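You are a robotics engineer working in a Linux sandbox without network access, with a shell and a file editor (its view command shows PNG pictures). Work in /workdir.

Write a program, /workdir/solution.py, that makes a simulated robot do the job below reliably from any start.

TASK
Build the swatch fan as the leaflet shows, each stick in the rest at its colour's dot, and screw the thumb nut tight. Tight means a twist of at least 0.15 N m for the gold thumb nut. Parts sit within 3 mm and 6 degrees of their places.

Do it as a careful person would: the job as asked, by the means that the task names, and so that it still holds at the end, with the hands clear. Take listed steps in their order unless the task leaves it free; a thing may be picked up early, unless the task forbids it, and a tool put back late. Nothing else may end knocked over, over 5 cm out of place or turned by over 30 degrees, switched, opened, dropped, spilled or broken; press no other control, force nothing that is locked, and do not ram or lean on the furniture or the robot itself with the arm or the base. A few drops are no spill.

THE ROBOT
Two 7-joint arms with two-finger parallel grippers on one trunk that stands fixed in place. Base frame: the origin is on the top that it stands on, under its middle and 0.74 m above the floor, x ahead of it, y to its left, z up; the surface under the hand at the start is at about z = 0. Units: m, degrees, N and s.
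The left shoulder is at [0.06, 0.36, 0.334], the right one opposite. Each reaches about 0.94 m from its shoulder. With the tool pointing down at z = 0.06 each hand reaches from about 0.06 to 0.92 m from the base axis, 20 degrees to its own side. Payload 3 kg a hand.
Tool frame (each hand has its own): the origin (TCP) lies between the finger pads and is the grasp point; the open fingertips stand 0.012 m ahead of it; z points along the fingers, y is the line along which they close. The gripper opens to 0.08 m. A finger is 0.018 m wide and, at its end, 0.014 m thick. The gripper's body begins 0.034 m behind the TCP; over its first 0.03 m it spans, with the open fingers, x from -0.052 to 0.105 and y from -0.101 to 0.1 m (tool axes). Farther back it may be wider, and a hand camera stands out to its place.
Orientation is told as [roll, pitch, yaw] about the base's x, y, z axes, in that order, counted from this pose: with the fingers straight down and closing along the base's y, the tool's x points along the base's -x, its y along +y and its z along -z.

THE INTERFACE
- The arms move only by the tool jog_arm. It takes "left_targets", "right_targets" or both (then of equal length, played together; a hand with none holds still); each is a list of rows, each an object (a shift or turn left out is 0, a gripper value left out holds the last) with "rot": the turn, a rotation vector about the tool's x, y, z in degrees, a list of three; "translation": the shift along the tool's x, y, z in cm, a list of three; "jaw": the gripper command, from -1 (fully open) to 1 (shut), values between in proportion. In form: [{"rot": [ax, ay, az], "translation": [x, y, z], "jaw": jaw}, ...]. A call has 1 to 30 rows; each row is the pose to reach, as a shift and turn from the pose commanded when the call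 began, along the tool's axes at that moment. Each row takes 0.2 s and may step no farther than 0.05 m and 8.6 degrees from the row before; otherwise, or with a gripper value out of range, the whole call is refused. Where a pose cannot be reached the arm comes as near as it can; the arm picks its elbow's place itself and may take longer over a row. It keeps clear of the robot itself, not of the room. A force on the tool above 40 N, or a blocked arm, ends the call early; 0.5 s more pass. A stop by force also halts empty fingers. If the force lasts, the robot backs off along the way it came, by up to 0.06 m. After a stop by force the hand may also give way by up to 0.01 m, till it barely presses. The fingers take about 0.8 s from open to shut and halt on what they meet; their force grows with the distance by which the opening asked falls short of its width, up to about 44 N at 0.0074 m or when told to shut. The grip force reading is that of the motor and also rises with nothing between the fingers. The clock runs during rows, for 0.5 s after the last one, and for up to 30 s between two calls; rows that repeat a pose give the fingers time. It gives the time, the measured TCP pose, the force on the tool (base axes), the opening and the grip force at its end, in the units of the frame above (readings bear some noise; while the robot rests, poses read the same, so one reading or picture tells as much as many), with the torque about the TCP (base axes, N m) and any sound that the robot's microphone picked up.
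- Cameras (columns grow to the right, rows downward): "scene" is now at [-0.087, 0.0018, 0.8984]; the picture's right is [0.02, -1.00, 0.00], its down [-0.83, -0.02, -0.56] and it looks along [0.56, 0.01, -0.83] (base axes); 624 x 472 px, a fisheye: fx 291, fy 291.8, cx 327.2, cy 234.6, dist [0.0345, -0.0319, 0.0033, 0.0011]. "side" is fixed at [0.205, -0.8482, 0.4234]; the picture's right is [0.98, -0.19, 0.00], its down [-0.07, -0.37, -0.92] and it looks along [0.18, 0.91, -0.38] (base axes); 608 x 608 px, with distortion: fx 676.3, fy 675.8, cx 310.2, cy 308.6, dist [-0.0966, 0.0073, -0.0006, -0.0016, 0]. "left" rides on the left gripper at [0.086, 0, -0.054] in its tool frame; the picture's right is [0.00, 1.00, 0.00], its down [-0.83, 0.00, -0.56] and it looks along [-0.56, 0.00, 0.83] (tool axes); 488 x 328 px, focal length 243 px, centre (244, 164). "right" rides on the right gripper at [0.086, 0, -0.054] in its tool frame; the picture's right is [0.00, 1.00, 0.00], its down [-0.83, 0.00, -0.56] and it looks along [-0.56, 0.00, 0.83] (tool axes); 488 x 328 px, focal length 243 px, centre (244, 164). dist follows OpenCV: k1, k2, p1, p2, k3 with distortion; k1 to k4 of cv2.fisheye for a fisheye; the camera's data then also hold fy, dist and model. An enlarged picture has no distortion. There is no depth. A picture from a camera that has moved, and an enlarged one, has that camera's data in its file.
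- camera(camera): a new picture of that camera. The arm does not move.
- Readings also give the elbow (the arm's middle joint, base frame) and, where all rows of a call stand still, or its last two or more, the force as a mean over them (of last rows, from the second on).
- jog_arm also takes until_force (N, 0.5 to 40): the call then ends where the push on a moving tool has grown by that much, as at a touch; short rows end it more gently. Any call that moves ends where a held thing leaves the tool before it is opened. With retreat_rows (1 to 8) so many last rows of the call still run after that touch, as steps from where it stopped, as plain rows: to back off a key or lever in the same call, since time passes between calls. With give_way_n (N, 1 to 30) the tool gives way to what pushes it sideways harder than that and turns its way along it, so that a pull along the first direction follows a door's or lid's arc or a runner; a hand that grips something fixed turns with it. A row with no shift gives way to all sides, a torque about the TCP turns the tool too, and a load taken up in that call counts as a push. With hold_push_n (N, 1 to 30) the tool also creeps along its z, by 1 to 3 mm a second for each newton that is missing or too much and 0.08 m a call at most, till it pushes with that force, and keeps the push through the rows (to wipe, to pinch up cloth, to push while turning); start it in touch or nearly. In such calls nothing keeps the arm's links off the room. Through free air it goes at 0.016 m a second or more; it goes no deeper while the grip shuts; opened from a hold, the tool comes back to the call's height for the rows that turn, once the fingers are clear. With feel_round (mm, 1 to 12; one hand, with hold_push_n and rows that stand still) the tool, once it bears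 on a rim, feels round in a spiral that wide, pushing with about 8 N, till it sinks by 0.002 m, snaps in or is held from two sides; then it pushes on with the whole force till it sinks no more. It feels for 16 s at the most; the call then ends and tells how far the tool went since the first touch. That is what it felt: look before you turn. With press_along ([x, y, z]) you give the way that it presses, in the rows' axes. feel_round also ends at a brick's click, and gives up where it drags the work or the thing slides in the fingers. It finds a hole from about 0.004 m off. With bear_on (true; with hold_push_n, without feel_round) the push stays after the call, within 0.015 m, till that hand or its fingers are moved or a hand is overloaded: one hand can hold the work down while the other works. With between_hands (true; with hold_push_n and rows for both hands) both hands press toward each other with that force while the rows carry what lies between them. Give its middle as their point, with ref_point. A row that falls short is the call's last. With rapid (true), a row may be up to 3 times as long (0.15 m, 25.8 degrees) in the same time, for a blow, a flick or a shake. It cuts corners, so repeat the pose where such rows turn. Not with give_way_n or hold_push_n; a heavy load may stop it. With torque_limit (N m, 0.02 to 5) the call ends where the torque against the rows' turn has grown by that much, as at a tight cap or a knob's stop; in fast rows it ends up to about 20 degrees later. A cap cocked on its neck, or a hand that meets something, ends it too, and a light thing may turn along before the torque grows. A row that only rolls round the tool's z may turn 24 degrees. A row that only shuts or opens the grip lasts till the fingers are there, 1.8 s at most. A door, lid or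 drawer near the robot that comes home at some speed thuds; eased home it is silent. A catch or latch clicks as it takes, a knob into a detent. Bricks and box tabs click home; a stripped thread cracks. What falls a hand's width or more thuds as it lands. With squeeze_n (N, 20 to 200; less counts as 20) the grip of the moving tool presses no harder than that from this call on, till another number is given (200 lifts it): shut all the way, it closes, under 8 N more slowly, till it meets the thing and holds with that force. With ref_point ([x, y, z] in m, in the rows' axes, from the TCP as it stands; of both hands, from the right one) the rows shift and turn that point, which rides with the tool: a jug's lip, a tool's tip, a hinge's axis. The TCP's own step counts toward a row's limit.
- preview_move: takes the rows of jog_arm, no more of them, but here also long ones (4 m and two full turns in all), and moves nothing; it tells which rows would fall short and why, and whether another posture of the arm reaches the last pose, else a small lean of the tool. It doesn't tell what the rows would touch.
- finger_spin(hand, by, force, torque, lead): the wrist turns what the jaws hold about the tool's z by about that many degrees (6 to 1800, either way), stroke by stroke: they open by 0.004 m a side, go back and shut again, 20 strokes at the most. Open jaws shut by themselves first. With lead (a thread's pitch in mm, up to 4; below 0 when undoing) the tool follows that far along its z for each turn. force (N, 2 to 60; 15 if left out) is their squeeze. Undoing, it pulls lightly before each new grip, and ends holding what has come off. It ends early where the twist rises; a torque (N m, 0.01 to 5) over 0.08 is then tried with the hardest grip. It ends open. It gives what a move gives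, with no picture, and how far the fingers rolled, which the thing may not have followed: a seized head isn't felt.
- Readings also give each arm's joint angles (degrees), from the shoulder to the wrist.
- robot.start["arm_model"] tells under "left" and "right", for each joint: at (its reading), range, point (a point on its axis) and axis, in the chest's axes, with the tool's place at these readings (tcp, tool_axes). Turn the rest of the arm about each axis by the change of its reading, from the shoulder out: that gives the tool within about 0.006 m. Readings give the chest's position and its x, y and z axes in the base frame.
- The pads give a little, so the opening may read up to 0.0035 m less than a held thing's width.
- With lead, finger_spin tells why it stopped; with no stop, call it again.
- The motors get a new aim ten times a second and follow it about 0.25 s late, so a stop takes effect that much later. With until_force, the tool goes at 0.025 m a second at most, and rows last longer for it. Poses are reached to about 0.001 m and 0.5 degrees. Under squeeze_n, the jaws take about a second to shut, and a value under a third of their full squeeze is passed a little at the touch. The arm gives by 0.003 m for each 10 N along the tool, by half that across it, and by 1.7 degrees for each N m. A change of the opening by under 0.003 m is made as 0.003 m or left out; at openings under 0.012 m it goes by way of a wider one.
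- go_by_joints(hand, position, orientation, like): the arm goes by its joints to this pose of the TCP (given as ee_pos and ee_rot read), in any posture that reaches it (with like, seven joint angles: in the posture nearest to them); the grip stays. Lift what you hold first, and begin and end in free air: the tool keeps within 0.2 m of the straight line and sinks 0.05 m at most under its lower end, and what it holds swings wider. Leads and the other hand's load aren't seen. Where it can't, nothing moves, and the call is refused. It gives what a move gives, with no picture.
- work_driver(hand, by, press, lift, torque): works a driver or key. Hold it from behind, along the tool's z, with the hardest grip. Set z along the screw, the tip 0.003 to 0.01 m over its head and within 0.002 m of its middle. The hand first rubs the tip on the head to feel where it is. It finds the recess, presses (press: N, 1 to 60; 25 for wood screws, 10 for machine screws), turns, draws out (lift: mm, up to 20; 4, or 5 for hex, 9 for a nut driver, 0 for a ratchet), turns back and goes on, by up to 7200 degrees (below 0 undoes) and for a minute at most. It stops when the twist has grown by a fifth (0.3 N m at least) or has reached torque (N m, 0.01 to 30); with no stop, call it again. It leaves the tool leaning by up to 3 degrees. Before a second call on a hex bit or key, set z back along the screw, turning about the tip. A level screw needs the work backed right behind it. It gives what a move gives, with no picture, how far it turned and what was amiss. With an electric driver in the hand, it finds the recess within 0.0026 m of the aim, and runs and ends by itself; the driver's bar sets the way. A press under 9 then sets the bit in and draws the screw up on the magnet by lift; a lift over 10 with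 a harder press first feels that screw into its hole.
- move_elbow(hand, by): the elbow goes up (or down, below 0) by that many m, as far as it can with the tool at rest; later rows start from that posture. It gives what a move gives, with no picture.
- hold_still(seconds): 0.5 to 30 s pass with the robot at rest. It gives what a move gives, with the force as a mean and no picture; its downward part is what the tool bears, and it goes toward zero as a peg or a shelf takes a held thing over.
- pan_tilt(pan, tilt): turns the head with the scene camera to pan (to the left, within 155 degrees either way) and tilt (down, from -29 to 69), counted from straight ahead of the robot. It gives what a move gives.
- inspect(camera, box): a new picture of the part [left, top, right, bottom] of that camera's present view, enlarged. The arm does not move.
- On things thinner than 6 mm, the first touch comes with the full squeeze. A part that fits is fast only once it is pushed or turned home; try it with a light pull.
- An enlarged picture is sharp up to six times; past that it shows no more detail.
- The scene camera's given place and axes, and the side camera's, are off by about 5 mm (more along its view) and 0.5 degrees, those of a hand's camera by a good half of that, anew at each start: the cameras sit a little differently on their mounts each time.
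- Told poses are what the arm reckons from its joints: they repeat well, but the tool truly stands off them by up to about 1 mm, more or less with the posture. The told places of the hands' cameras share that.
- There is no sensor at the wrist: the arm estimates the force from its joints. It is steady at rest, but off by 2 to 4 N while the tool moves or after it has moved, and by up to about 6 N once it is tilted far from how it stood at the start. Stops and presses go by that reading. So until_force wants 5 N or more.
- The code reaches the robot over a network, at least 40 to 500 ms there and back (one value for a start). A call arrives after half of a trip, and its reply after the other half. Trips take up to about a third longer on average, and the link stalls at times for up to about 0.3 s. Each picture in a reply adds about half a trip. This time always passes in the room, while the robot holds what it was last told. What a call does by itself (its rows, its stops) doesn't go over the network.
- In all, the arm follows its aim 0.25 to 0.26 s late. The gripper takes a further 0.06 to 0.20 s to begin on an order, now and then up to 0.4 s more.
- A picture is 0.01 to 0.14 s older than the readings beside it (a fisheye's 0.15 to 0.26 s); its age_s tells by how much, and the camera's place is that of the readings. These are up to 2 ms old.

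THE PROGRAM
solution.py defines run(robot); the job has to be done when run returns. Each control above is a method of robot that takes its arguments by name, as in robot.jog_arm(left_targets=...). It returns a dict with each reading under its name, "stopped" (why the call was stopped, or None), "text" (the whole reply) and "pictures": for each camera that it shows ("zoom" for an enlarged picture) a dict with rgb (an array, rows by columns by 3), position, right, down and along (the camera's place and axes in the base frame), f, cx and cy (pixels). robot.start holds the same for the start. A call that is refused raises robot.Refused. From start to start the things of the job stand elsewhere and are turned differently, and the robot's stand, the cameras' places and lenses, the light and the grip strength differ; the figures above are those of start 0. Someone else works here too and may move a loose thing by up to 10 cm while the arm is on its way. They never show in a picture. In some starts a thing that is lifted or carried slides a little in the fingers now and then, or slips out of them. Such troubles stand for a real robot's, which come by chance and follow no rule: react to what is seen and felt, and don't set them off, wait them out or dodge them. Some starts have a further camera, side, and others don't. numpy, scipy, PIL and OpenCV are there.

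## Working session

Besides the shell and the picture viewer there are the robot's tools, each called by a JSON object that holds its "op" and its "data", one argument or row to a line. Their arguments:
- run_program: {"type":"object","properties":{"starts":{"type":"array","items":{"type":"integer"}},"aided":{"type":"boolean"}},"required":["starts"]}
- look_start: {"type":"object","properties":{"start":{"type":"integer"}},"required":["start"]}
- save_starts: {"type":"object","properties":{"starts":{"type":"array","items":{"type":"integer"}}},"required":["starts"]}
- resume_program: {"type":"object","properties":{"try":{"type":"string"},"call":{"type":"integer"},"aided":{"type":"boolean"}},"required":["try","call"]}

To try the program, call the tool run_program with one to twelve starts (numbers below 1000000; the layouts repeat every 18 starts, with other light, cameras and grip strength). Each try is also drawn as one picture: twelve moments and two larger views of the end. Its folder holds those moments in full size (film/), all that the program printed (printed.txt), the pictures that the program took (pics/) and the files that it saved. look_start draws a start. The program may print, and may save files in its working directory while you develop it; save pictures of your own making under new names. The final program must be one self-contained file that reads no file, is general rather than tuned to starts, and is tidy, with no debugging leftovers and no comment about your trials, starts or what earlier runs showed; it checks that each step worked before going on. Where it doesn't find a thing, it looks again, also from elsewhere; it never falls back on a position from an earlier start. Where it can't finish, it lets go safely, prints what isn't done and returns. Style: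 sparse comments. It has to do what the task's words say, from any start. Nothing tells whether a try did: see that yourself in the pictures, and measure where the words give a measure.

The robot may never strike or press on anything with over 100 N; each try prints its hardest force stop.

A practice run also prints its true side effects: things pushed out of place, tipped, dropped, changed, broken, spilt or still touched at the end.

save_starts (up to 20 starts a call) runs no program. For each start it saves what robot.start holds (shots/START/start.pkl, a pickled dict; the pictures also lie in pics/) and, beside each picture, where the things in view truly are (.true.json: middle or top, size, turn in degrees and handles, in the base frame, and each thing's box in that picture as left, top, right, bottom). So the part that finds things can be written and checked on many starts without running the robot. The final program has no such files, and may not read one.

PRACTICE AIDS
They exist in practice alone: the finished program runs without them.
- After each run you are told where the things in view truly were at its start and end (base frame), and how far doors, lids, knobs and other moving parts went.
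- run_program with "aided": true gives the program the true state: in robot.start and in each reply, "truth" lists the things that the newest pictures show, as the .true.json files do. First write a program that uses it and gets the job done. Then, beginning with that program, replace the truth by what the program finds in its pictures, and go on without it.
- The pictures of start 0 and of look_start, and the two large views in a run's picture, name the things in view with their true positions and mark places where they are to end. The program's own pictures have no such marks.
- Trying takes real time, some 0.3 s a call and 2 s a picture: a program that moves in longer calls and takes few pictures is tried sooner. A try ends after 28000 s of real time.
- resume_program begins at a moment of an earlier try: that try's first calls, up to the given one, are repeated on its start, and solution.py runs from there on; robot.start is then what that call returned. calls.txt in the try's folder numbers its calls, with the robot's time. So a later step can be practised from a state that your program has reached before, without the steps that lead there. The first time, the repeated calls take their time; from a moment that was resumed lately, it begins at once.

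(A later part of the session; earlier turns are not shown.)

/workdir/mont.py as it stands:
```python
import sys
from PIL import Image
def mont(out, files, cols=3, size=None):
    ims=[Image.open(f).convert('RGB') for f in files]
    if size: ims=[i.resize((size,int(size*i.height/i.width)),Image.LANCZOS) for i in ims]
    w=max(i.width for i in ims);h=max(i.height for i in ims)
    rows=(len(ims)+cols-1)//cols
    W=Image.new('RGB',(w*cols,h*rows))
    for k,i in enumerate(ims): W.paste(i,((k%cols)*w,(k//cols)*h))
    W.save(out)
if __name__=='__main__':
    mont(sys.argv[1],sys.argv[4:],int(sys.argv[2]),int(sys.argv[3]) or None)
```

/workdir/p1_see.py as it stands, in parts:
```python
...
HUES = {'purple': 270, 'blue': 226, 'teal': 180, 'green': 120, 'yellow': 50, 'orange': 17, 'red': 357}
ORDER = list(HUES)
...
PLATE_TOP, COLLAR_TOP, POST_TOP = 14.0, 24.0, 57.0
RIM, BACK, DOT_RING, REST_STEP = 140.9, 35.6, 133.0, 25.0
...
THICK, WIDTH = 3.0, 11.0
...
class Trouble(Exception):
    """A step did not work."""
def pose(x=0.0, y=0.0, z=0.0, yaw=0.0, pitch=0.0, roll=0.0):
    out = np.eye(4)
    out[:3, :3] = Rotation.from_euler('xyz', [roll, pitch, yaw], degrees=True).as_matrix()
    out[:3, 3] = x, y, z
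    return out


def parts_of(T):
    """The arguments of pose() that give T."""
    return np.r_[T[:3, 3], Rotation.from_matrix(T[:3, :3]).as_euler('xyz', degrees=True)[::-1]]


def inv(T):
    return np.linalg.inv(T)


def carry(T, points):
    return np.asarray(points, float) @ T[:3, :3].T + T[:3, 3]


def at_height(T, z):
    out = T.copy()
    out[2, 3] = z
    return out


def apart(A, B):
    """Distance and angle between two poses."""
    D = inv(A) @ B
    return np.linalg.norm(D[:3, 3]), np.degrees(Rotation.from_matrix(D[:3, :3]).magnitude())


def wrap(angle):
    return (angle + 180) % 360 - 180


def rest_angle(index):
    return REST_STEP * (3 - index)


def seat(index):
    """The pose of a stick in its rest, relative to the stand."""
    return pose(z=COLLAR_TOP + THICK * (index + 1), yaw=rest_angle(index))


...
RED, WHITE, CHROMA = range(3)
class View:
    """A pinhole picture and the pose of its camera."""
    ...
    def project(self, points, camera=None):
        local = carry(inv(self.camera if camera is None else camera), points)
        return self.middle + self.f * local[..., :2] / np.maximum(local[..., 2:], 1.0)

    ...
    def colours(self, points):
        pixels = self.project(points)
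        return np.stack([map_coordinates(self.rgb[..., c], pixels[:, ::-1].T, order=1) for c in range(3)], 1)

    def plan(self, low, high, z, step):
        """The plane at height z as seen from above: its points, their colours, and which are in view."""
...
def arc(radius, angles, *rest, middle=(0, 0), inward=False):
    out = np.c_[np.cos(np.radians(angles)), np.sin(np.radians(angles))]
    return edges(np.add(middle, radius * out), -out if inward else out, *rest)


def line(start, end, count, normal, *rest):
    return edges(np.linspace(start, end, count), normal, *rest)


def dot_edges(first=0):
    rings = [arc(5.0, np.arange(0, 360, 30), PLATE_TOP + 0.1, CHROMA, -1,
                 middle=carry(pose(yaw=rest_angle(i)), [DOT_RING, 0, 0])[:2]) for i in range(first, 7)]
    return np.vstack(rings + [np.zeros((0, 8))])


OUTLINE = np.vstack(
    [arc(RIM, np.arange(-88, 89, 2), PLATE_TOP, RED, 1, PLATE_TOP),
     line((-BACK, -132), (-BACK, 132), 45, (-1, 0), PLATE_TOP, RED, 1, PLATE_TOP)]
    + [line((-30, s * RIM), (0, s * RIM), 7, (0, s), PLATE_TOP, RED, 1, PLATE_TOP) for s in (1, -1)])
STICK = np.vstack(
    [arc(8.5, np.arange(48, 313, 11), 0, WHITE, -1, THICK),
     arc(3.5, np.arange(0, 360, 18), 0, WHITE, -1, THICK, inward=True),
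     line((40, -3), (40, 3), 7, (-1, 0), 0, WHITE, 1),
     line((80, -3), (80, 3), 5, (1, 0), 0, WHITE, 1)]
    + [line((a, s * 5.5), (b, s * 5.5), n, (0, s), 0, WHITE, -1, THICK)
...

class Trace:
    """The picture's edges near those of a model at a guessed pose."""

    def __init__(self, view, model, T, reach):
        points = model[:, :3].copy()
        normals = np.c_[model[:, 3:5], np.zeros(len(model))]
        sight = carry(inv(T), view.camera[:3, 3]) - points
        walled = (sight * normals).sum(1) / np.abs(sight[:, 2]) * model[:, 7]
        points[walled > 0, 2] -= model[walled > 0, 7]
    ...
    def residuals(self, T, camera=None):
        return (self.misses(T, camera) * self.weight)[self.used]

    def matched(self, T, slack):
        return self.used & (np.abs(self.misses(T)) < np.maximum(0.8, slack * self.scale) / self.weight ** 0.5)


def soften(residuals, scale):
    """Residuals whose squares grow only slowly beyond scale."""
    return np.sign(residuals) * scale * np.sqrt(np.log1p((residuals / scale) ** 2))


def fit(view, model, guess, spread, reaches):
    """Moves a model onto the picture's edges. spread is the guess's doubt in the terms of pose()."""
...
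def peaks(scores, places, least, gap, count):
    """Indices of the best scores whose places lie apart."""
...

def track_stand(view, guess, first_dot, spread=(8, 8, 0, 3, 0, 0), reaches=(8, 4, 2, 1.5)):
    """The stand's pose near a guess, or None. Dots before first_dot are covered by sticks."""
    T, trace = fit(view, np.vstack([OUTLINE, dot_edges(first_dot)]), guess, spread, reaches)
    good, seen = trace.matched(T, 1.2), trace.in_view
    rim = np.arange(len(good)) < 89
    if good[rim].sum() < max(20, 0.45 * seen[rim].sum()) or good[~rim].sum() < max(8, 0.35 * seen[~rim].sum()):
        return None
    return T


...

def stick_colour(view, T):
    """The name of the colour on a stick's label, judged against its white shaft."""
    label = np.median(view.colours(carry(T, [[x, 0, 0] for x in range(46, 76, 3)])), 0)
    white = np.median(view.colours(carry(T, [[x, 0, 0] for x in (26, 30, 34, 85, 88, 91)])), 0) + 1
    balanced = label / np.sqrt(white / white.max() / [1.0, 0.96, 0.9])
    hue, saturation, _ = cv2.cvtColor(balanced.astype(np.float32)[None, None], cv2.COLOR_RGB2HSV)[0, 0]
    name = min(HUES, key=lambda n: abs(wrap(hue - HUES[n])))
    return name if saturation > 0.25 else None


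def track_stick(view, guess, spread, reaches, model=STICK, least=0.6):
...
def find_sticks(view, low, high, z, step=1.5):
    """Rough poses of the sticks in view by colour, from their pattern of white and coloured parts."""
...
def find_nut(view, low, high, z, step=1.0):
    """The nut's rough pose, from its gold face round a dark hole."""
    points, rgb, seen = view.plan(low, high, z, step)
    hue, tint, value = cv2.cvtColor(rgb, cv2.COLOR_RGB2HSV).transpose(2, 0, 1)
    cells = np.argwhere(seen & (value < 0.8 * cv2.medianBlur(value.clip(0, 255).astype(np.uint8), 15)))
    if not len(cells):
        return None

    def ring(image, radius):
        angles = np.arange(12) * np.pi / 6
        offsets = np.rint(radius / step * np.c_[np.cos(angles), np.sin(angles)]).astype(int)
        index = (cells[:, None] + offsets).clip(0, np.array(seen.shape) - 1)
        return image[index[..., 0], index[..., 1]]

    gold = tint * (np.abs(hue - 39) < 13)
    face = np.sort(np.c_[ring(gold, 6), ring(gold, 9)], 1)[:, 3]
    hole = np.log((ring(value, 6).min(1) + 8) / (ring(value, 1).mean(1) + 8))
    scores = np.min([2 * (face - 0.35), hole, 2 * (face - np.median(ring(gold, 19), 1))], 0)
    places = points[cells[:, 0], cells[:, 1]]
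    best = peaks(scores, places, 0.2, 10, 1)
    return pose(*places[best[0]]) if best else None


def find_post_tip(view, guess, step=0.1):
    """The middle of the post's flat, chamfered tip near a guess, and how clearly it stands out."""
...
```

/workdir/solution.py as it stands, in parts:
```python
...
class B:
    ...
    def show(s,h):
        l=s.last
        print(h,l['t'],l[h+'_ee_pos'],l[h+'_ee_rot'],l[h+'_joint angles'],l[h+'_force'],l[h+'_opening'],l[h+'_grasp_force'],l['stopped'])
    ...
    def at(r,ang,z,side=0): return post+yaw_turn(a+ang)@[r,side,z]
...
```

View /workdir/m0.png

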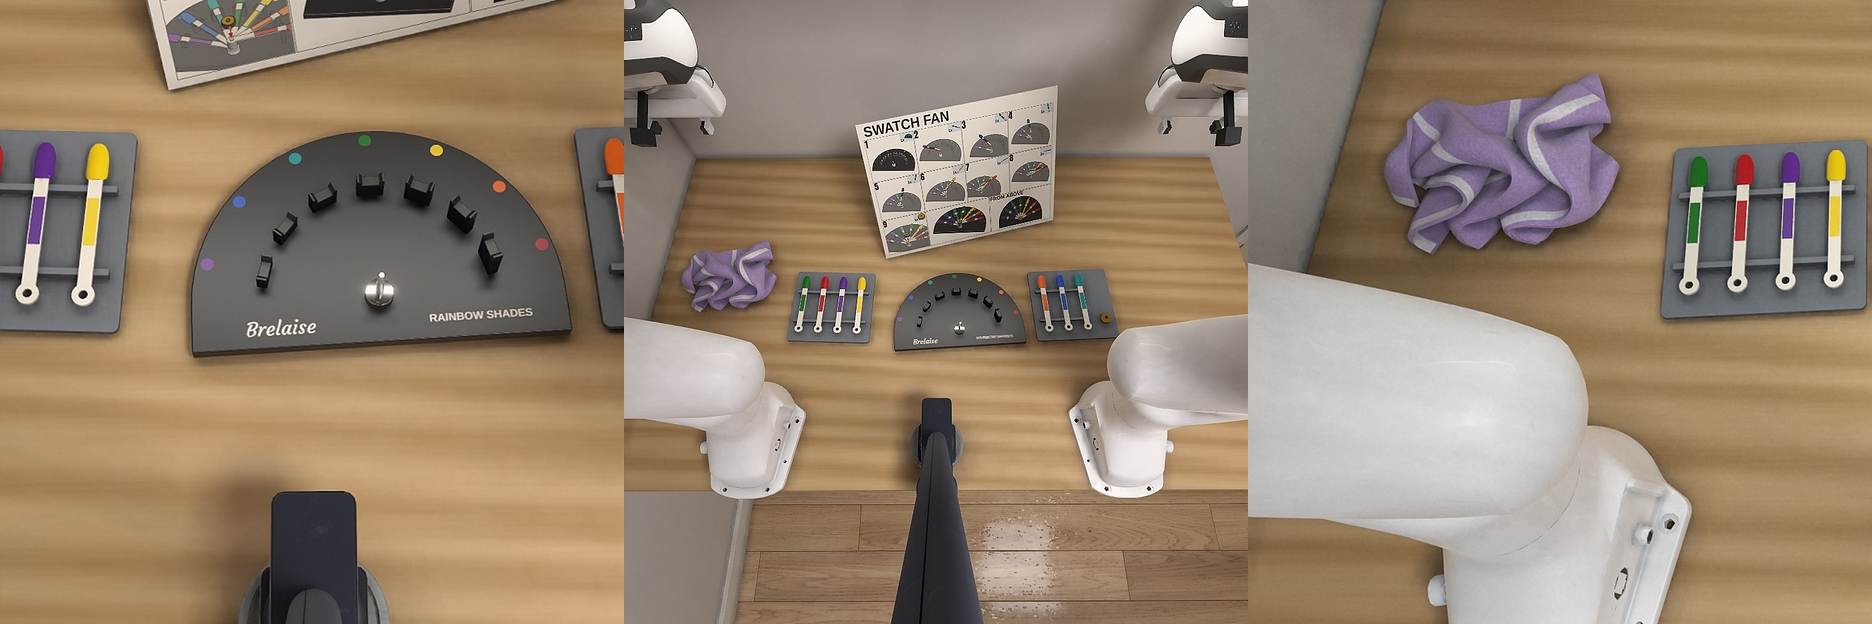

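View /workdir/m1.png

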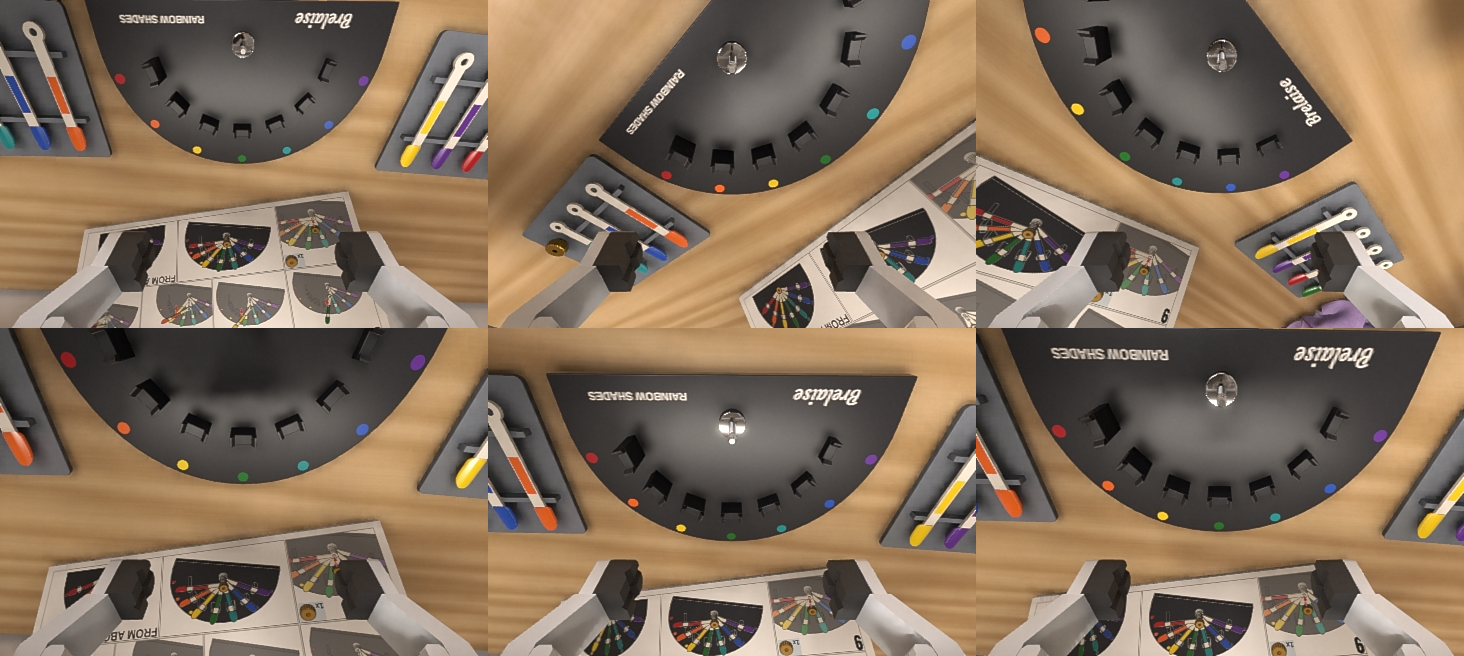

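```bash
cd /workdir && python3 - <<'E'
import json,glob,numpy as np
for s in range(18):
    T={}
    for f in glob.glob(f'shots/{s}/pics/*.true.json'):
        for t in json.load(open(f))['things']:
            n=t['name']
            if n=='parts board': n+= 'L' if t['centre'][1]>0 else 'R'
            T[n]=t
    st=T['swatch stand'];a=st['yaw']+90;post=np.array(st['centre'][:2])-0.053*np.array([np.cos(np.radians(a)),np.sin(np.radians(a))])
    g=lambda n:(tuple(int(1000*c) for c in T[n]['centre'][:2]),int(T[n]['yaw']+90)) if n in T else None
    print(s,'post',(post*1000).round(),a,'L',g('parts boardL'),'R',g('parts boardR'),'nut',g('gold thumb nut'),'leaf',g('swatch fan leaflet'))
E
python3 mont.py m2.png 6 312 shots/{0..17}/pics/000_scene.png
```

```text
0 post [244. -38.] -2.0 L ((355, 232), -13) R ((299, -305), -2) nut ((291, -368), 178) leaf ((537, -158), 7)
1 post [250.  25.] 94.0 L ((308, 309), -11) R None nut ((291, -273), 183) leaf ((565, 79), 1)
2 post [257.   0.] 248.0 L None R ((310, -310), 0) nut ((305, -373), 180) leaf ((530, 14), 4)
3 post [263. -48.] 6.0 L None R ((286, -324), 1) nut ((275, -381), 192) leaf ((562, -161), 4)
4 post [281. -56.] 6.0 L None R ((308, -316), -2) nut ((300, -379), 178) leaf ((573, -32), 1)
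5 post [269. 118.] -3.0 L ((340, 379), -1) R ((300, -153), 1) nut ((296, -216), 181) leaf ((546, 28), -3)
6 post [133.   2.] -4.0 L None R ((274, -264), -4) nut ((265, -326), 176) leaf ((527, 3), -1)
7 post [325. 115.] 194.0 L ((319, 370), 1) R ((310, -160), 0) nut ((305, -223), 180) leaf ((598, 115), 7)
8 post [266.  60.] 5.0 L ((310, 320), 0) R None nut ((261, -295), 194) leaf ((580, 119), 13)
9 post [215. -13.] 76.0 L ((311, 274), -2) R ((276, -268), -2) nut ((268, -331), 178) leaf ((565, 33), 7)
10 post [237. -36.] 99.0 L None R ((260, -257), -2) nut ((230, -321), 134) leaf ((518, 33), -6)
11 post [241. -50.] 4.0 L ((303, 234), -2) R ((307, -304), 3) nut ((267, -370), -72) leaf ((573, -60), 15)
12 post [243.  -5.] 9.0 L ((337, 277), -4) R ((275, -260), -1) nut ((269, -322), 179) leaf ((569, 123), 7)
13 post [273. -30.] 0.0 L None R ((325, -309), 4) nut ((325, -372), 184) leaf ((594, -104), -8)
14 post [222. -40.] -8.0 L ((253, 231), -8) R ((244, -313), 4) nut ((244, -376), 184) leaf ((540, -98), 10)
15 post [218.   5.] -2.0 L None R None nut ((261, -327), 179) leaf ((548, 3), 5)
16 post [261. -11.] 255.0 L None R ((305, -313), -7) nut ((292, -375), 173) leaf ((550, -121), 1)
17 post [206.  54.] -65.0 L None R ((281, -256), 2) nut ((279, -319), 182) leaf ((580, 63), 9)
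```

View /workdir/m2.png

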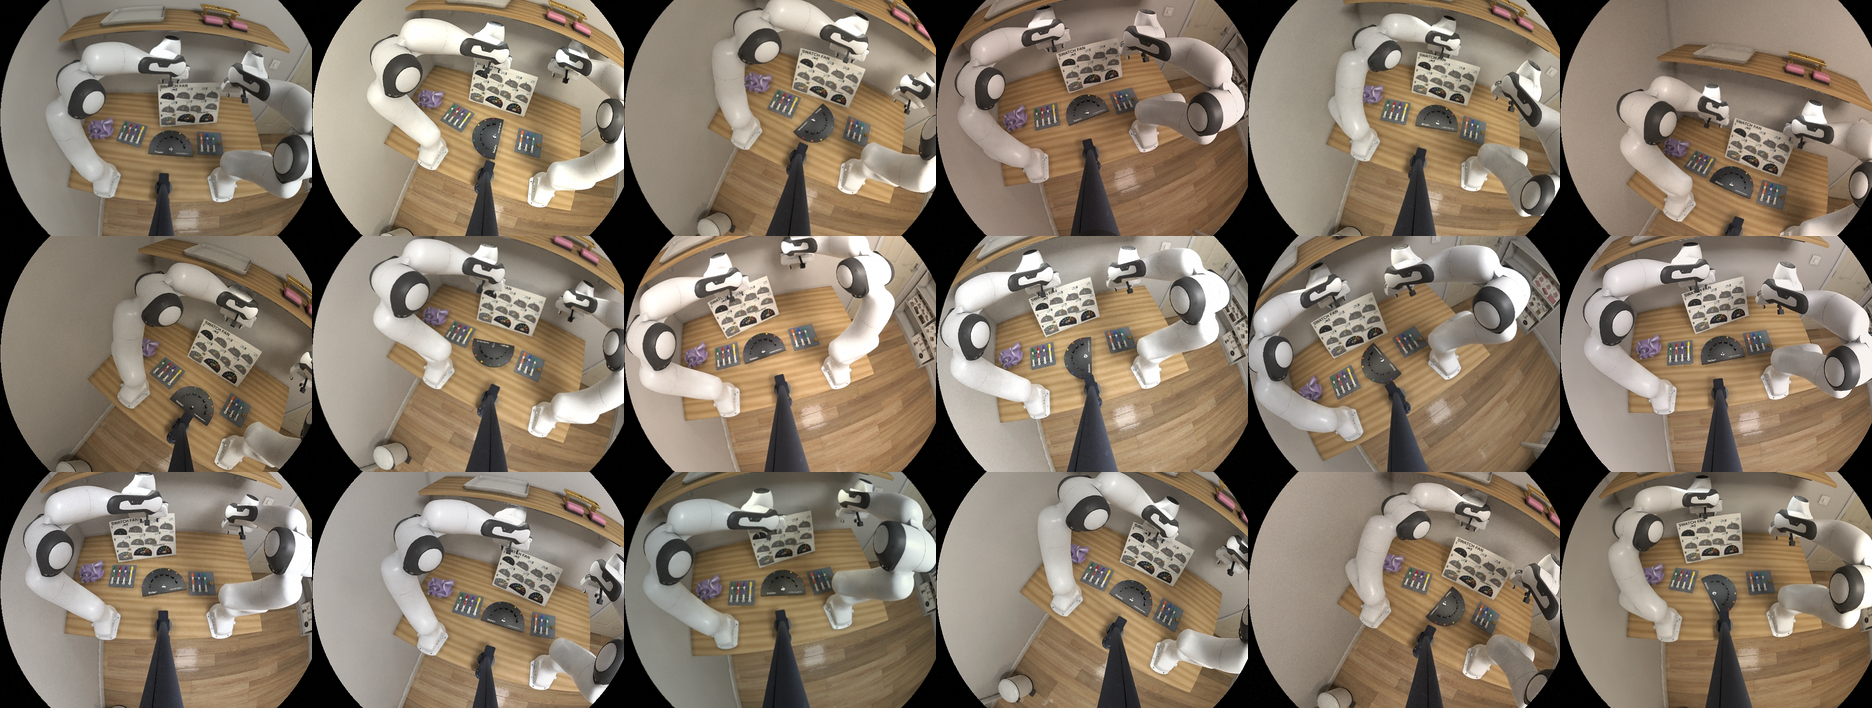

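```bash
cd /workdir && python3 - <<'E'
s=open('p1_see.py').read()
a=s.index('def track_stand'); b=s.index('def stick_colour')
new='''def hsv(rgb):
    """Hue in degrees, saturation and value, along the first axis."""
    flat = cv2.cvtColor(np.asarray(rgb, np.float32).reshape(1, -1, 3), cv2.COLOR_RGB2HSV)
    return np.moveaxis(flat.reshape(np.shape(rgb)), -1, 0)


def colour_name(hue):
    return min(HUES, key=lambda name: abs(wrap(hue - HUES[name])))


def track_stand(view, guess, covered, spread=(8, 8, 1, 3, 0, 0), reaches=(8, 4, 2, 1.5)):
    """The stand's pose near a guess, or None. The first dots may be covered by sticks."""
    T, trace = fit(view, stand_edges(covered), guess, spread, reaches)
    good, seen = trace.matched(T, 1.2), trace.in_view
    rim, back, dots = slice(0, 89), slice(89, len(OUTLINE)), slice(len(OUTLINE), None)
    round_dots = good[dots].reshape(-1, 12).sum(1) >= 8
    hues = hsv(view.colours(carry(T, DOTS)))[0]
    right = np.array([colour_name(hue) == name for hue, name in zip(hues, ORDER)])[covered:]
    agreeing = (round_dots & right).sum() - (round_dots & ~right).sum()
    rim_holds = good[rim].sum() >= max(20, 0.45 * seen[rim].sum())
    back_holds = good[back].sum() >= max(10, 0.4 * seen[back].sum())
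    return T if rim_holds and (agreeing >= 2 or agreeing >= min(1, 5 - covered, 1) >= 0 and back_holds
                               or covered > 5 and back_holds) else None


def find_stand(view, covered, low, high, step=4.0):
    """The stand's pose, from its dark outline and its row of dots."""
    points, rgb, seen = view.plan(low, high, PLATE_TOP, step)
    slope = np.array(np.gradient(cv2.GaussianBlur(np.log(rgb[..., 0] + 10), (0, 0), 0.8)))
    slope *= cv2.erode(seen.astype(np.uint8), np.ones((5, 5))) / np.maximum(np.hypot(*slope), 0.15)
    hue, tint, value = hsv(rgb)
    chroma = (tint * value).clip(0, 255).astype(np.uint8)
    spot = seen * (1 - (cv2.medianBlur(chroma, 7) + 8.0) / (chroma + 8.0)).clip(0)
    spots = [cv2.dilate(spot * (np.abs(wrap(hue - HUES[name])) < 20), np.ones((3, 3))) for name in ORDER]
    half = int(150 / step) + 1
    scores, yaws = np.zeros(seen.shape), np.zeros(seen.shape)
    for yaw in range(0, 360, 3):
        turn = pose(yaw=yaw)[:2, :2]
        cells = tuple(np.rint(OUTLINE[:, :2] @ turn.T / step + half).astype(int).T)
        shifts = np.rint(DOTS[:, :2] @ turn.T / step).astype(int)
        score = sum(0.06 * np.roll(image, -shift, (0, 1)) for image, shift in zip(spots, shifts))
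        for axis in (0, 1):
            kernel = np.zeros((2 * half + 1, 2 * half + 1))
            np.add.at(kernel, cells, OUTLINE[:, 3:5] @ turn[axis] / len(OUTLINE))
            score = score + cv2.filter2D(slope[axis], -1, kernel, borderType=cv2.BORDER_CONSTANT)
        yaws[score > scores] = yaw
        scores = np.maximum(scores, score)
    places = points.reshape(-1, 3)[:, :2]
    for i in peaks(scores.ravel(), places, 0.3, 20, 3):
        T = track_stand(view, pose(*places[i], 0, yaws.flat[i]), covered, (8, 8, 8, 4, 0.3, 0.3))
        if T is not None:
            return T
    return None


'''
new=new.replace('''    return T if rim_holds and (agreeing >= 2 or agreeing >= min(1, 5 - covered, 1) >= 0 and back_holds
                               or covered > 5 and back_holds) else None''','''    enough = (1 if covered < 4 else 0) if back_holds else 2
    return T if rim_holds and agreeing >= enough else None''')
s=s[:a]+new+s[b:]
a=s.index('def dot_edges'); b=s.index('OUTLINE = ')
s=s[:a]+'''DOTS = np.array([carry(pose(yaw=rest_angle(i)), [DOT_RING, 0, PLATE_TOP]) for i in range(7)])

'''+s[b:]
s=s.replace('''class Trace:''','''def stand_edges(covered):
    rings = [arc(5.0, np.arange(0, 360, 30), PLATE_TOP, CHROMA, -1, middle=dot[:2]) for dot in DOTS[covered:]]
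    return np.vstack([OUTLINE] + rings)


class Trace:''')
s=s.replace('''    balanced = label / np.sqrt(white / white.max() / [1.0, 0.96, 0.9])
    hue, saturation, _ = cv2.cvtColor(balanced.astype(np.float32)[None, None], cv2.COLOR_RGB2HSV)[0, 0]
    name = min(HUES, key=lambda n: abs(wrap(hue - HUES[n])))
    return name if saturation > 0.25 else None''','''    hue, tint, _ = hsv(label / np.sqrt(white / white.max() / [1.0, 0.96, 0.9]))
    return colour_name(hue) if tint > 0.25 else None''')
s=s.replace("hue, tint, value = cv2.cvtColor(rgb, cv2.COLOR_RGB2HSV).transpose(2, 0, 1)","hue, tint, value = hsv(rgb)")
open('p1_see.py','w').write(s)
E
cat > t2.py <<'E'
from p1_see import *
import pickle,glob,time
np.set_printoptions(precision=1,suppress=True,linewidth=150)
for f in sorted(glob.glob('runs/006_*/log.pkl')):
    L=pickle.load(open(f,'rb'));tr=L[-1];print(f,tr['post']*1000,tr['a'])
    for e in L:
        if e['tag'] in('scenez','cal'):
            v=View(e['pic'],free_below=0.26 if e['tag']=='cal' else None);t=time.time()
            S=find_stand(v,0,(-50,-480),(620,480));t1=time.time()
            print(' ',e['tag'],e['hand'],None if S is None else parts_of(S),round(t1-t,1))
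print({k:v for k,v in L[-2]['pic'].items() if k!='rgb'},{k:v for k,v in L[-4]['pic'].items() if k!='rgb'})
E
python3 t2.py
```

```text
runs/006_start11/log.pkl [241.1 -49.7   0. ] 4.0
  scenez scene None 0.6
  scenez scene [240.5 -49.8   7.1   3.5   0.4  -0.2] 0.5
  scenez scene None 0.6
  scenez scene [238.1 -49.9  10.6   3.6   0.4  -0.2] 0.5
  cal left [240.  -49.8  -2.    3.5   0.2  -0.1] 0.5
  cal left [239.6 -50.1  -1.9   3.5   0.1   0.1] 0.5
  cal left [240.  -49.6  -2.    3.5   0.   -0.1] 0.5
  cal left [240.1 -49.5  -2.2   3.4  -0.   -0.1] 0.5
  cal left [240.3 -49.5  -2.3   3.4   0.3  -0.1] 0.5
  cal left [239.9 -49.9  -2.1   3.5   0.1   0. ] 0.5
  cal right [241.2 -49.    3.6   3.6   0.1   0.2] 0.5
  cal right [241.5 -49.1   3.5   3.5   0.    0.1] 0.5
  cal right [241.  -49.2   3.7   3.6  -0.    0.3] 0.5
  cal right [241.5 -49.2   3.2   3.6  -0.1   0.2] 0.5
  cal right [241.4 -49.1   3.2   3.5   0.2   0.1] 0.5
  cal right [241.2 -49.4   3.3   3.6   0.1   0.2] 0.5
runs/006_start13/log.pkl [273. -30.   0.] 0.0
  scenez scene None 0.6
  scenez scene [266.8 -36.8   8.5   0.3   0.9  -0.3] 0.5
  scenez scene None 0.6
  scenez scene [265.5 -37.4   9.3   0.5   0.6  -0.1] 0.5
  cal left [271.4 -33.4   2.3   0.7   0.2  -0.1] 0.5
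  cal left [269.3 -32.3   2.2   0.8   0.2   0.1] 0.5
  cal left [272.8 -32.5   2.2   0.7   0.1  -0.2] 0.5
  cal left [271.4 -33.4   2.1   0.7   0.   -0.1] 0.5
  cal left [271.7 -32.9   1.9   0.7   0.3  -0.2] 0.5
  cal left [271.3 -32.9   2.    0.7   0.2  -0.1] 0.5
  cal right [272.3 -32.8   7.7   0.3   0.2  -0.2] 0.5
  cal right [273.6 -31.9   7.5   0.2   0.1  -0.2] 0.5
  cal right [270.7 -32.5   7.6   0.3   0.2   0.1] 0.5
  cal right [272.4 -32.6   7.6   0.3   0.1  -0.1] 0.5
  cal right [272.7 -32.7   7.4   0.2   0.4  -0.2] 0.5
  cal right [272.3 -32.6   7.5   0.3   0.2  -0.1] 0.5
runs/006_start4/log.pkl [281.3 -55.5   0. ] 6.0
  scenez scene None 0.7
  scenez scene [282.7 -52.9  -6.4   5.6   0.8  -0.1] 0.6
  scenez scene None 0.6
  scenez scene [280.4 -53.1  -3.9   5.7   0.7  -0.1] 0.6
  cal left [278.4 -55.7   5.1   6.6   0.1   0.1] 0.5
  cal left [279.5 -54.    5.2   6.7  -0.    0.2] 0.5
  cal left [279.3 -58.2   4.9   6.5   0.1  -0. ] 0.5
  cal left [278.8 -56.    4.9   6.6  -0.1   0.1] 0.5
  cal left [278.9 -56.    5.    6.6   0.2   0.1] 0.5
  cal left [278.5 -55.9   5.1   6.6   0.1   0. ] 0.5
  cal right [281.6 -55.5  -3.3   6.7   0.3  -0.2] 0.5
  cal right [280.8 -54.5  -3.7   6.8   0.4  -0.1] 0.5
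  cal right [281.8 -57.3  -3.5   6.9   0.2   0.3] 0.5
  cal right [282.1 -55.6  -3.4   6.8   0.2   0. ] 0.5
  cal right [282.2 -55.2  -3.7   6.8   0.6  -0. ] 0.5
  cal right [281.9 -55.3  -3.4   6.7   0.4  -0.1] 0.5
{'position': array([ 0.2, -0.1,  0.2]), 'right': array([-0.1,  1. , -0. ]), 'down': array([0.8, 0.1, 0.6]), 'along': array([ 0.6,  0.1, -0.8]), 'f': 411.5, 'cx': 244.0, 'cy': 50.1, 'age_s': 0.053} {'position': array([ 0.2, -0.1,  0.2]), 'right': array([-0.1,  1. ,  0. ]), 'down': array([0.8, 0.1, 0.6]), 'along': array([ 0.6,  0.1, -0.8]), 'f': 242.9, 'cx': 244.0, 'cy': 164.0, 'age_s': 0.025}
```

```bash
cd /workdir && cat > p2_arm.py <<'E'


# ---------------------------------------------------------------- arms

# A hand's pose is that of an upright frame at the TCP whose x points away from its camera.
DOWN = np.diag([-1.0, 1.0, -1.0])
FINGER = 12.0
HOVER, HIGH = 115.0, 310.0


class Chain:
    """An arm's joints, for choosing its posture."""

    def __init__(self, start, name, side):
        model, chest = start['arm_model'][name], np.array(start['chest position'])
        self.side = side
        self.at, self.axes = np.array(model['at']), np.array(model['axis'])
        self.low, self.high = np.array(model['range']).T
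        self.points = 1000 * (np.array(model['point']) + chest)
        self.tcp, self.tool = 1000 * (np.array(model['tcp']) + chest), np.array(model['tool_axes']).T @ DOWN

    def forward(self, joints):
        """The hand's place and axes, and the place of each joint."""
        axes, shift, places = np.eye(3), np.zeros(3), []
        for point, axis, angle in zip(self.points, self.axes, np.radians(joints - self.at)):
            places.append(axes @ point + shift)
            axes = axes @ cv2.Rodrigues(axis * angle)[0]
            shift = places[-1] - axes @ point
        return axes @ self.tcp + shift, axes @ self.tool, places

    def strain(self, joints, places):
        """Grows with a twisted arm, and near joint limits, the head's pole, the side wall and the table."""
        room = np.minimum(joints - self.low, self.high - joints)
        elbow, forearm = places[3], np.linspace(places[3], places[4], 4)
        pole = np.hypot(forearm[:, 0] + 0.12 * forearm[:, 2], forearm[:, 1])
        excess = np.r_[([15, 12, 15, 6, 15, 12, 14] - room) / 3, (48 - joints[3]) / 5, (170 - pole) / 20,
                       (abs(elbow[1]) - 480) / 20, (420 - elbow[2]) / 30]
        return np.r_[joints[[2, 4]] / 60, excess.clip(0)]

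    def solve(self, T, seed):
        """The strain and the joint angles of an easy posture near seed."""
        def misses(joints):
            place, axes, places = self.forward(joints)
            return np.r_[(place - T[:3, 3]) / 2, 200 * cv2.Rodrigues(axes @ T[:3, :3].T)[0].ravel(),
                         self.strain(joints, places)]

        best = least_squares(misses, np.clip(seed, self.low + 2, self.high - 2), bounds=(self.low, self.high),
                             max_nfev=60, ftol=1e-4)
        return 2 * best.cost, best.x

    def easiest(self, T):
        x, y = T[:2, 3] - self.points[0, :2]
        bearing = np.degrees(np.arctan2(y, x))
        wrist = wrap(self.side * (parts_of(T)[3] - bearing) + 45) - 45
        wrists = [w for w in (wrist, wrist - 360, wrist + 360) if -300 < w < 210]
        seeds = [[-self.side * bearing - swivel, -10 - abs(swivel) / 2, swivel, 125, swivel / 2, 60, w]
                 for swivel in (0, -60, 60) for w in wrists]
        return min((self.solve(T, seed) for seed in seeds), key=lambda found: found[0])


class Arm:
    def __init__(self, robot, name):
        self.robot, self.name = robot, name
        self.side = 1 if name == 'left' else -1
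        self.chain = Chain(robot.start, name, self.side)
        self.read(robot.start)
        self.aim = self.pose
        self.lens = View(robot.camera(camera=name)['pictures'][name])
        self.mount = inv(self.pose) @ self.lens.told
        self.correction, self.calibrated = np.eye(4), False
        self.rest = pose(520, 460 * self.side, HIGH)
        self.gate = pose(320, 50 * self.side, HIGH)

    def read(self, reply):
        self.pose = pose(*1000 * np.array(reply[self.name + '_ee_pos']), *reply[self.name + '_ee_rot'][::-1])
        self.joints = np.array(reply[self.name + '_joint angles'])
        self.opening = 1000 * reply[self.name + '_opening']
        self.force = np.array(reply[self.name + '_force'])
        return reply

    def move(self, goal, step=20.0, settle=1, opening=None, **options):
        """Goes straight to a pose, in rows of about step mm. Tells whether it got there."""
        change = inv(self.aim) @ goal
        shift = DOWN @ change[:3, 3]
        turn = DOWN @ Rotation.from_matrix(change[:3, :3]).as_rotvec(degrees=True)
        count = np.ceil(max(np.linalg.norm(shift) / step, np.linalg.norm(turn) / min(8, step / 2)))
        count = int(np.clip(count, 1, 30 - settle))
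        grip = {} if opening is None else {'jaw': 1 - opening / 40}
        rows = [dict(rot=(turn * part).tolist(), translation=(shift * part / 10).tolist(), **grip)
                for part in np.minimum(np.arange(1, count + settle + 1) / count, 1)]
        reply = self.read(self.robot.jog_arm(**{self.name + '_targets': rows}, **options))
        arrived = not reply['stopped'] and apart(self.pose, goal)[0] < 4
        self.aim = goal if arrived else self.pose
        return arrived

    def grip(self, opening):
        self.move(self.aim, settle=3, opening=opening)

    def rise(self, z, step=20.0):
        if self.aim[2, 3] < z - 1:
            self.move(at_height(self.aim, z), step)

    def travel(self, goal, posture=None):
        """Goes through free air to a pose and posture, in stages that stay near the straight line."""
        first, start = self.joints, self.pose[:3, 3]
        last = (self.chain.easiest(goal) if posture is None else self.chain.solve(goal, posture))[1]
        count = int(np.abs(last - first)[:6].max() // 30) + 1
        for stage in range(1, count + 1):
            joints = first + (last - first) * stage / count
            axes = self.chain.forward(joints)[1]
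            place = start + (goal[:3, 3] - start) * stage / count
            T = goal if stage == count else pose(*place, np.degrees(np.arctan2(axes[1, 0], axes[0, 0])))
            try:
                reply = self.read(self.robot.go_by_joints(
                    hand=self.name, position=(T[:3, 3] / 1000).tolist(), orientation=parts_of(T)[:2:-1].tolist(),
                    like=joints.tolist()))
            except self.robot.Refused as refusal:
                if stage == count:
                    raise Trouble(f'the {self.name} arm cannot get there: {refusal}')
                continue
            if reply['stopped'] or apart(self.pose, T)[0] > 10:
                self.aim = self.pose
                raise Trouble(f'the {self.name} arm was stopped: {reply["stopped"]}')
            self.aim = T

    @property
    def parked(self):
        return apart(self.pose, self.rest)[0] < 20

    def park(self):
        if not self.parked:
            self.rise(HOVER)
            self.travel(self.gate)
            self.travel(self.rest)

    def look(self, at=None, zoom=3.0):
        """A view from the hand's camera, whole or enlarged about a point."""
        if at is None:
            picture = self.robot.camera(camera=self.name)['pictures'][self.name]
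        else:
            half = self.lens.size / zoom / 2
            middle = self.lens.project(at, self.pose @ self.mount @ self.correction).clip(half, self.lens.size - half)
            box = [int(round(edge)) for edge in (*middle - half, *middle + half)]
            picture = self.robot.inspect(camera=self.name, box=box)['pictures']['zoom']
        view = View(picture, self.correction, free_below=0.26)
        view.hand = view.told @ inv(self.mount)
        return view
E
cat > p3_job.py <<'E'


# ---------------------------------------------------------------- the job

TABLE = (60, -600), (430, 600)
STICK_HOLD = pose(70, 0, 4)
NUT_HOLD = pose(0, 0, 1)
HELD_STICK = STICK[(STICK[:, 0] < 56) | (STICK[:, 0] > 79)]


def camera_correction(views, stands, covered):
    """How a hand's camera truly sits, from views of the stand at different turns of the hand."""
    model = stand_edges(covered)
    traces = [Trace(view, model, T, 1.5) for view, T in zip(views, stands)]
    weight = np.where(model[:, 5] == CHROMA, 1.0, 0.3)
    doubt = np.array([5, 5, 5, 0.35, 0.35, 0.35])

    def unpack(values):
        return pose(*values[:6] * doubt), pose(values[6], values[7], 0, values[8])

    def misses(values):
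        correction, stand = unpack(values)
        return np.concatenate([t.residuals(stand, t.view.told @ correction) * weight[t.used] for t in traces])

    values = np.r_[np.zeros(6), parts_of(stands[-1])[[0, 1, 3]]]
    values = least_squares(lambda v: np.r_[misses(v), v[:6]], values).x
    values = least_squares(lambda v: np.r_[soften(misses(v), 0.5), v[:6]], values).x
    return *unpack(values), np.percentile(np.abs(misses(values)), 80)


class Job:
    def __init__(self, robot):
        self.robot = robot
        self.arms = [Arm(robot, 'left'), Arm(robot, 'right')]
        self.places = {}
        self.seated = 0

    def survey(self):
        """Looks over the table with the head's camera."""
        for arm in self.arms:
            arm.park()
        self.robot.pan_tilt(pan=0, tilt=66)
        for box in ([150, 130, 504, 340], [150, 180, 290, 320], [364, 180, 504, 320], [257, 180, 397, 320]):
            view = View(self.robot.inspect(camera='scene', box=box)['pictures']['zoom'])
            found = find_sticks(view, *TABLE, 20)
            found['nut'] = find_nut(view, *TABLE, 22)
            found['stand'] = find_stand(view, self.seated, *TABLE)
            self.places.update({name: pose(*parts_of(T)[:2], 0 if name == 'stand' else 20, parts_of(T)[3])
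                                for name, T in found.items() if T is not None})

    def bring(self, arm, goal, posture=None):
        """Takes a hand to a pose over the table, with the other hand out of the way."""
        for other in self.arms:
            if other is not arm:
                other.park()
        if arm.parked:
            arm.travel(arm.gate)
        arm.rise(HOVER)
        arm.travel(goal, posture)

    def see_stand(self, view):
        T = track_stand(view, self.places['stand'], self.seated, (8, 8, 5, 3, 0, 0))
        if T is None:
            T = find_stand(view, self.seated, *TABLE)
        if T is None:
            raise Trouble('the stand is not in view')
        self.places['stand'] = pose(*parts_of(T)[:2], 0, parts_of(T)[3])
        return T

    def calibrate(self, arm):
        for _ in range(3):
            views, stands = [], []
            for yaw, height, ahead in ((0, 215, -20), (-70, 175, -25), (0, 175, -60), (70, 175, -25)):
                middle = carry(self.places['stand'], [50, 0, 0])
                self.bring(arm, pose(*middle[:2], height, yaw - 20 * arm.side) @ pose(ahead))
                views.append(arm.look())
                stands.append(self.see_stand(views[-1]))
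            correction, stand, miss = camera_correction(views, stands, self.seated)
            if miss < 0.8:
                arm.correction, arm.calibrated, self.places['stand'] = correction, True, stand
                return
        raise Trouble(f'the {arm.name} camera could not be calibrated')

    def choose(self, *poses):
        """The arm that reaches all these poses most easily."""
        return min(self.arms, key=lambda arm: sum(arm.chain.easiest(T)[0] for T in poses))

    def see_stick(self, view, colour):
        T = track_stick(view, self.places[colour], (5, 4, 3, 3, 3, 0), (8, 4, 2, 1))
        if T is None or stick_colour(view, T) != colour:
            T = find_sticks(view, *TABLE, 20).get(colour)
        if T is None:
            raise Trouble(f'the {colour} stick is not in view')
        self.places[colour] = T
        return T

    def held_stick(self, view):
        T = track_stick(view, view.hand @ self.held, (3, 1, 2, 2, 4, 0), (4, 2, 1), HELD_STICK)
        if T is None:
            raise Trouble('the stick is not in the fingers')
        self.held = inv(view.hand) @ T
        return T

    def take_stick(self, arm, colour):
        def grasp():
            x, y, z, yaw = parts_of(self.places[colour] @ STICK_HOLD)[:4]
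            return pose(x, y, z, yaw)

        self.bring(arm, at_height(grasp(), HOVER), arm.chain.easiest(grasp())[1])
        arm.grip(26)
        self.see_stick(arm.look(), colour)
        arm.move(at_height(grasp(), 55))
        self.see_stick(arm.look(), colour)
        if not arm.move(grasp(), 3, until_force=7):
            raise Trouble('touched')
        self.see_stick(arm.look(), colour)
        arm.grip(0)
        self.held = inv(STICK_HOLD)
        arm.rise(60, 8)
        self.held_stick(arm.look())

    def seat_stick(self, arm, index):
        def over(z):
            return self.places['stand'] @ at_height(seat(index), z) @ inv(self.held)

        low = seat(index)[2, 3]
        above = POST_TOP + THICK + 4
        self.bring(arm, over(HOVER), arm.chain.easiest(over(low))[1])
        view = arm.look()
        self.held_stick(view)
        self.see_stand(view)
        arm.move(over(above) @ pose(0, 16), 10, 2)
        view = arm.look()
        self.held_stick(view)
        self.see_stand(view)
        guess = carry(self.places['stand'], [0, 0, POST_TOP])
        tip, clear = find_post_tip(arm.look(guess), guess)
        print('tip', tip - guess, clear)
        self.places['stand'][:2, 3] = tip[:2]
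        arm.move(over(above), 2, 2)
        T = self.held_stick(arm.look())
        print('eye-post', T[:3, 3] - tip)
        arm.move(over(POST_TOP - 2), 1, until_force=6)
        T = self.held_stick(arm.look())
        print('eye-post', T[:3, 3] - tip)
        arm.move(over(low), 1.5, until_force=6)
        T = self.held_stick(arm.look())
        print('eye-post', T[:3, 3] - tip)
        arm.grip(15)
        arm.rise(80, 5)
        view = arm.look()
        self.seated += 1
        stand = self.see_stand(view)
        T = track_stick(view, stand @ seat(index), (2, 2, 2, 2, 2, 0), (3, 2, 1))
        print('seat', None if T is None else parts_of(inv(stand @ seat(index)) @ T))

    def work(self):
        for arm in self.arms:
            arm.rise(HIGH)
            arm.move(arm.rest, 35)
        self.survey()
        for index, colour in enumerate(ORDER):
            arm = self.choose(self.places[colour] @ STICK_HOLD, self.places['stand'] @ seat(index) @ STICK_HOLD)
            print(colour, arm.name)
            if not arm.calibrated:
                self.calibrate(arm)
            self.take_stick(arm, colour)
            self.seat_stick(arm, index)
        for arm in self.arms:
            arm.park()


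def run(robot):
    Job(robot).work()
E
cat > dev.py <<'E'


# ================================================================ dev harness
import pickle, traceback
np.set_printoptions(precision=2, suppress=True, linewidth=170)
LOG = []
class Spy:
    def __init__(s, r): s._r = r; s.start = r.start; s.Refused = r.Refused; s.n = 0
    def __getattr__(s, name):
        f = getattr(s._r, name)
        def call(**kw):
            s.n += 1
            try: r = f(**kw)
            except s.Refused as e:
                print('  #', s.n, name, 'REFUSED', str(e)[:200]); raise
            h = kw.get('hand') or next((k[:-8] for k in kw if k.endswith('_targets')), None)
            if h and (VERBOSE or r['stopped'] or name == 'finger_spin'):
                print('  #', s.n, name, h, r['t'], r[h+'_ee_pos'], r[h+'_ee_rot'], r[h+'_joint angles'] if name=='go_by_joints' else '', 'F', r[h+'_force'], r[h+'_opening'], r[h+'_grasp_force'], r['stopped'])
            if name == 'finger_spin' or 'sound' in r['text'].lower() or 'heard' in r['text'].lower(): print('     TEXT', ' | '.join(l for l in r['text'].split('\n') if not l.startswith(('left_','right_','chest','head','t:')))[:600])
            return r
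        return call
VERBOSE = True
def trace(owner, name, show):
    f = owner[name] if isinstance(owner, dict) else getattr(owner, name)
    def g(*a, **k):
        r = f(*a, **k); show(r, *a); return r
    owner.__setitem__(name, g) if isinstance(owner, dict) else setattr(owner, name, g)
P = lambda T: None if T is None else parts_of(T)
def keep(view, tag, **k):
    LOG.append(dict(tag=tag, n=SPY.n, told=view.told, camera=view.camera, f=view.f, middle=view.middle, rgb=view.rgb.astype(np.uint8), hand=getattr(view,'hand',None), last_row=view.last_row, **k))
trace(Job, 'see_stand', lambda r, j, v, *a: (print('   stand', SPY.n, P(r)), keep(v, 'stand', T=r, seated=j.seated)))
trace(Job, 'see_stick', lambda r, j, v, *a: (print('   stick', SPY.n, P(r)), keep(v, 'stick', T=r)))
trace(Job, 'held_stick', lambda r, j, v, *a: (print('   held', SPY.n, P(j.held)), keep(v, 'held', T=r)))
trace(globals(), 'find_post_tip', lambda r, v, g: keep(v, 'tip', guess=g, r=r))
trace(globals(), 'camera_correction', lambda r, *a: print('   calib', P(r[0]), P(r[1]), r[2]))
trace(Job, 'survey', lambda r, j: print('   survey', {k: P(T)[:4].round() for k, T in j.places.items()}))
_run = run
def run(robot):
    global SPY
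    SPY = Spy(robot)
    try: _run(SPY)
    except Exception: print(traceback.format_exc())
    pickle.dump(LOG, open('log.pkl', 'wb'))
E
cat > build.sh <<'E'
#!/bin/bash
cd /workdir; cat p1_see.py p2_arm.py p3_job.py > solution.py
[ "$1" = dev ] && cat dev.py >> solution.py
python3 -c "import solution"
E
chmod +x build.sh; ./build.sh dev
```

```text
(no output)
```

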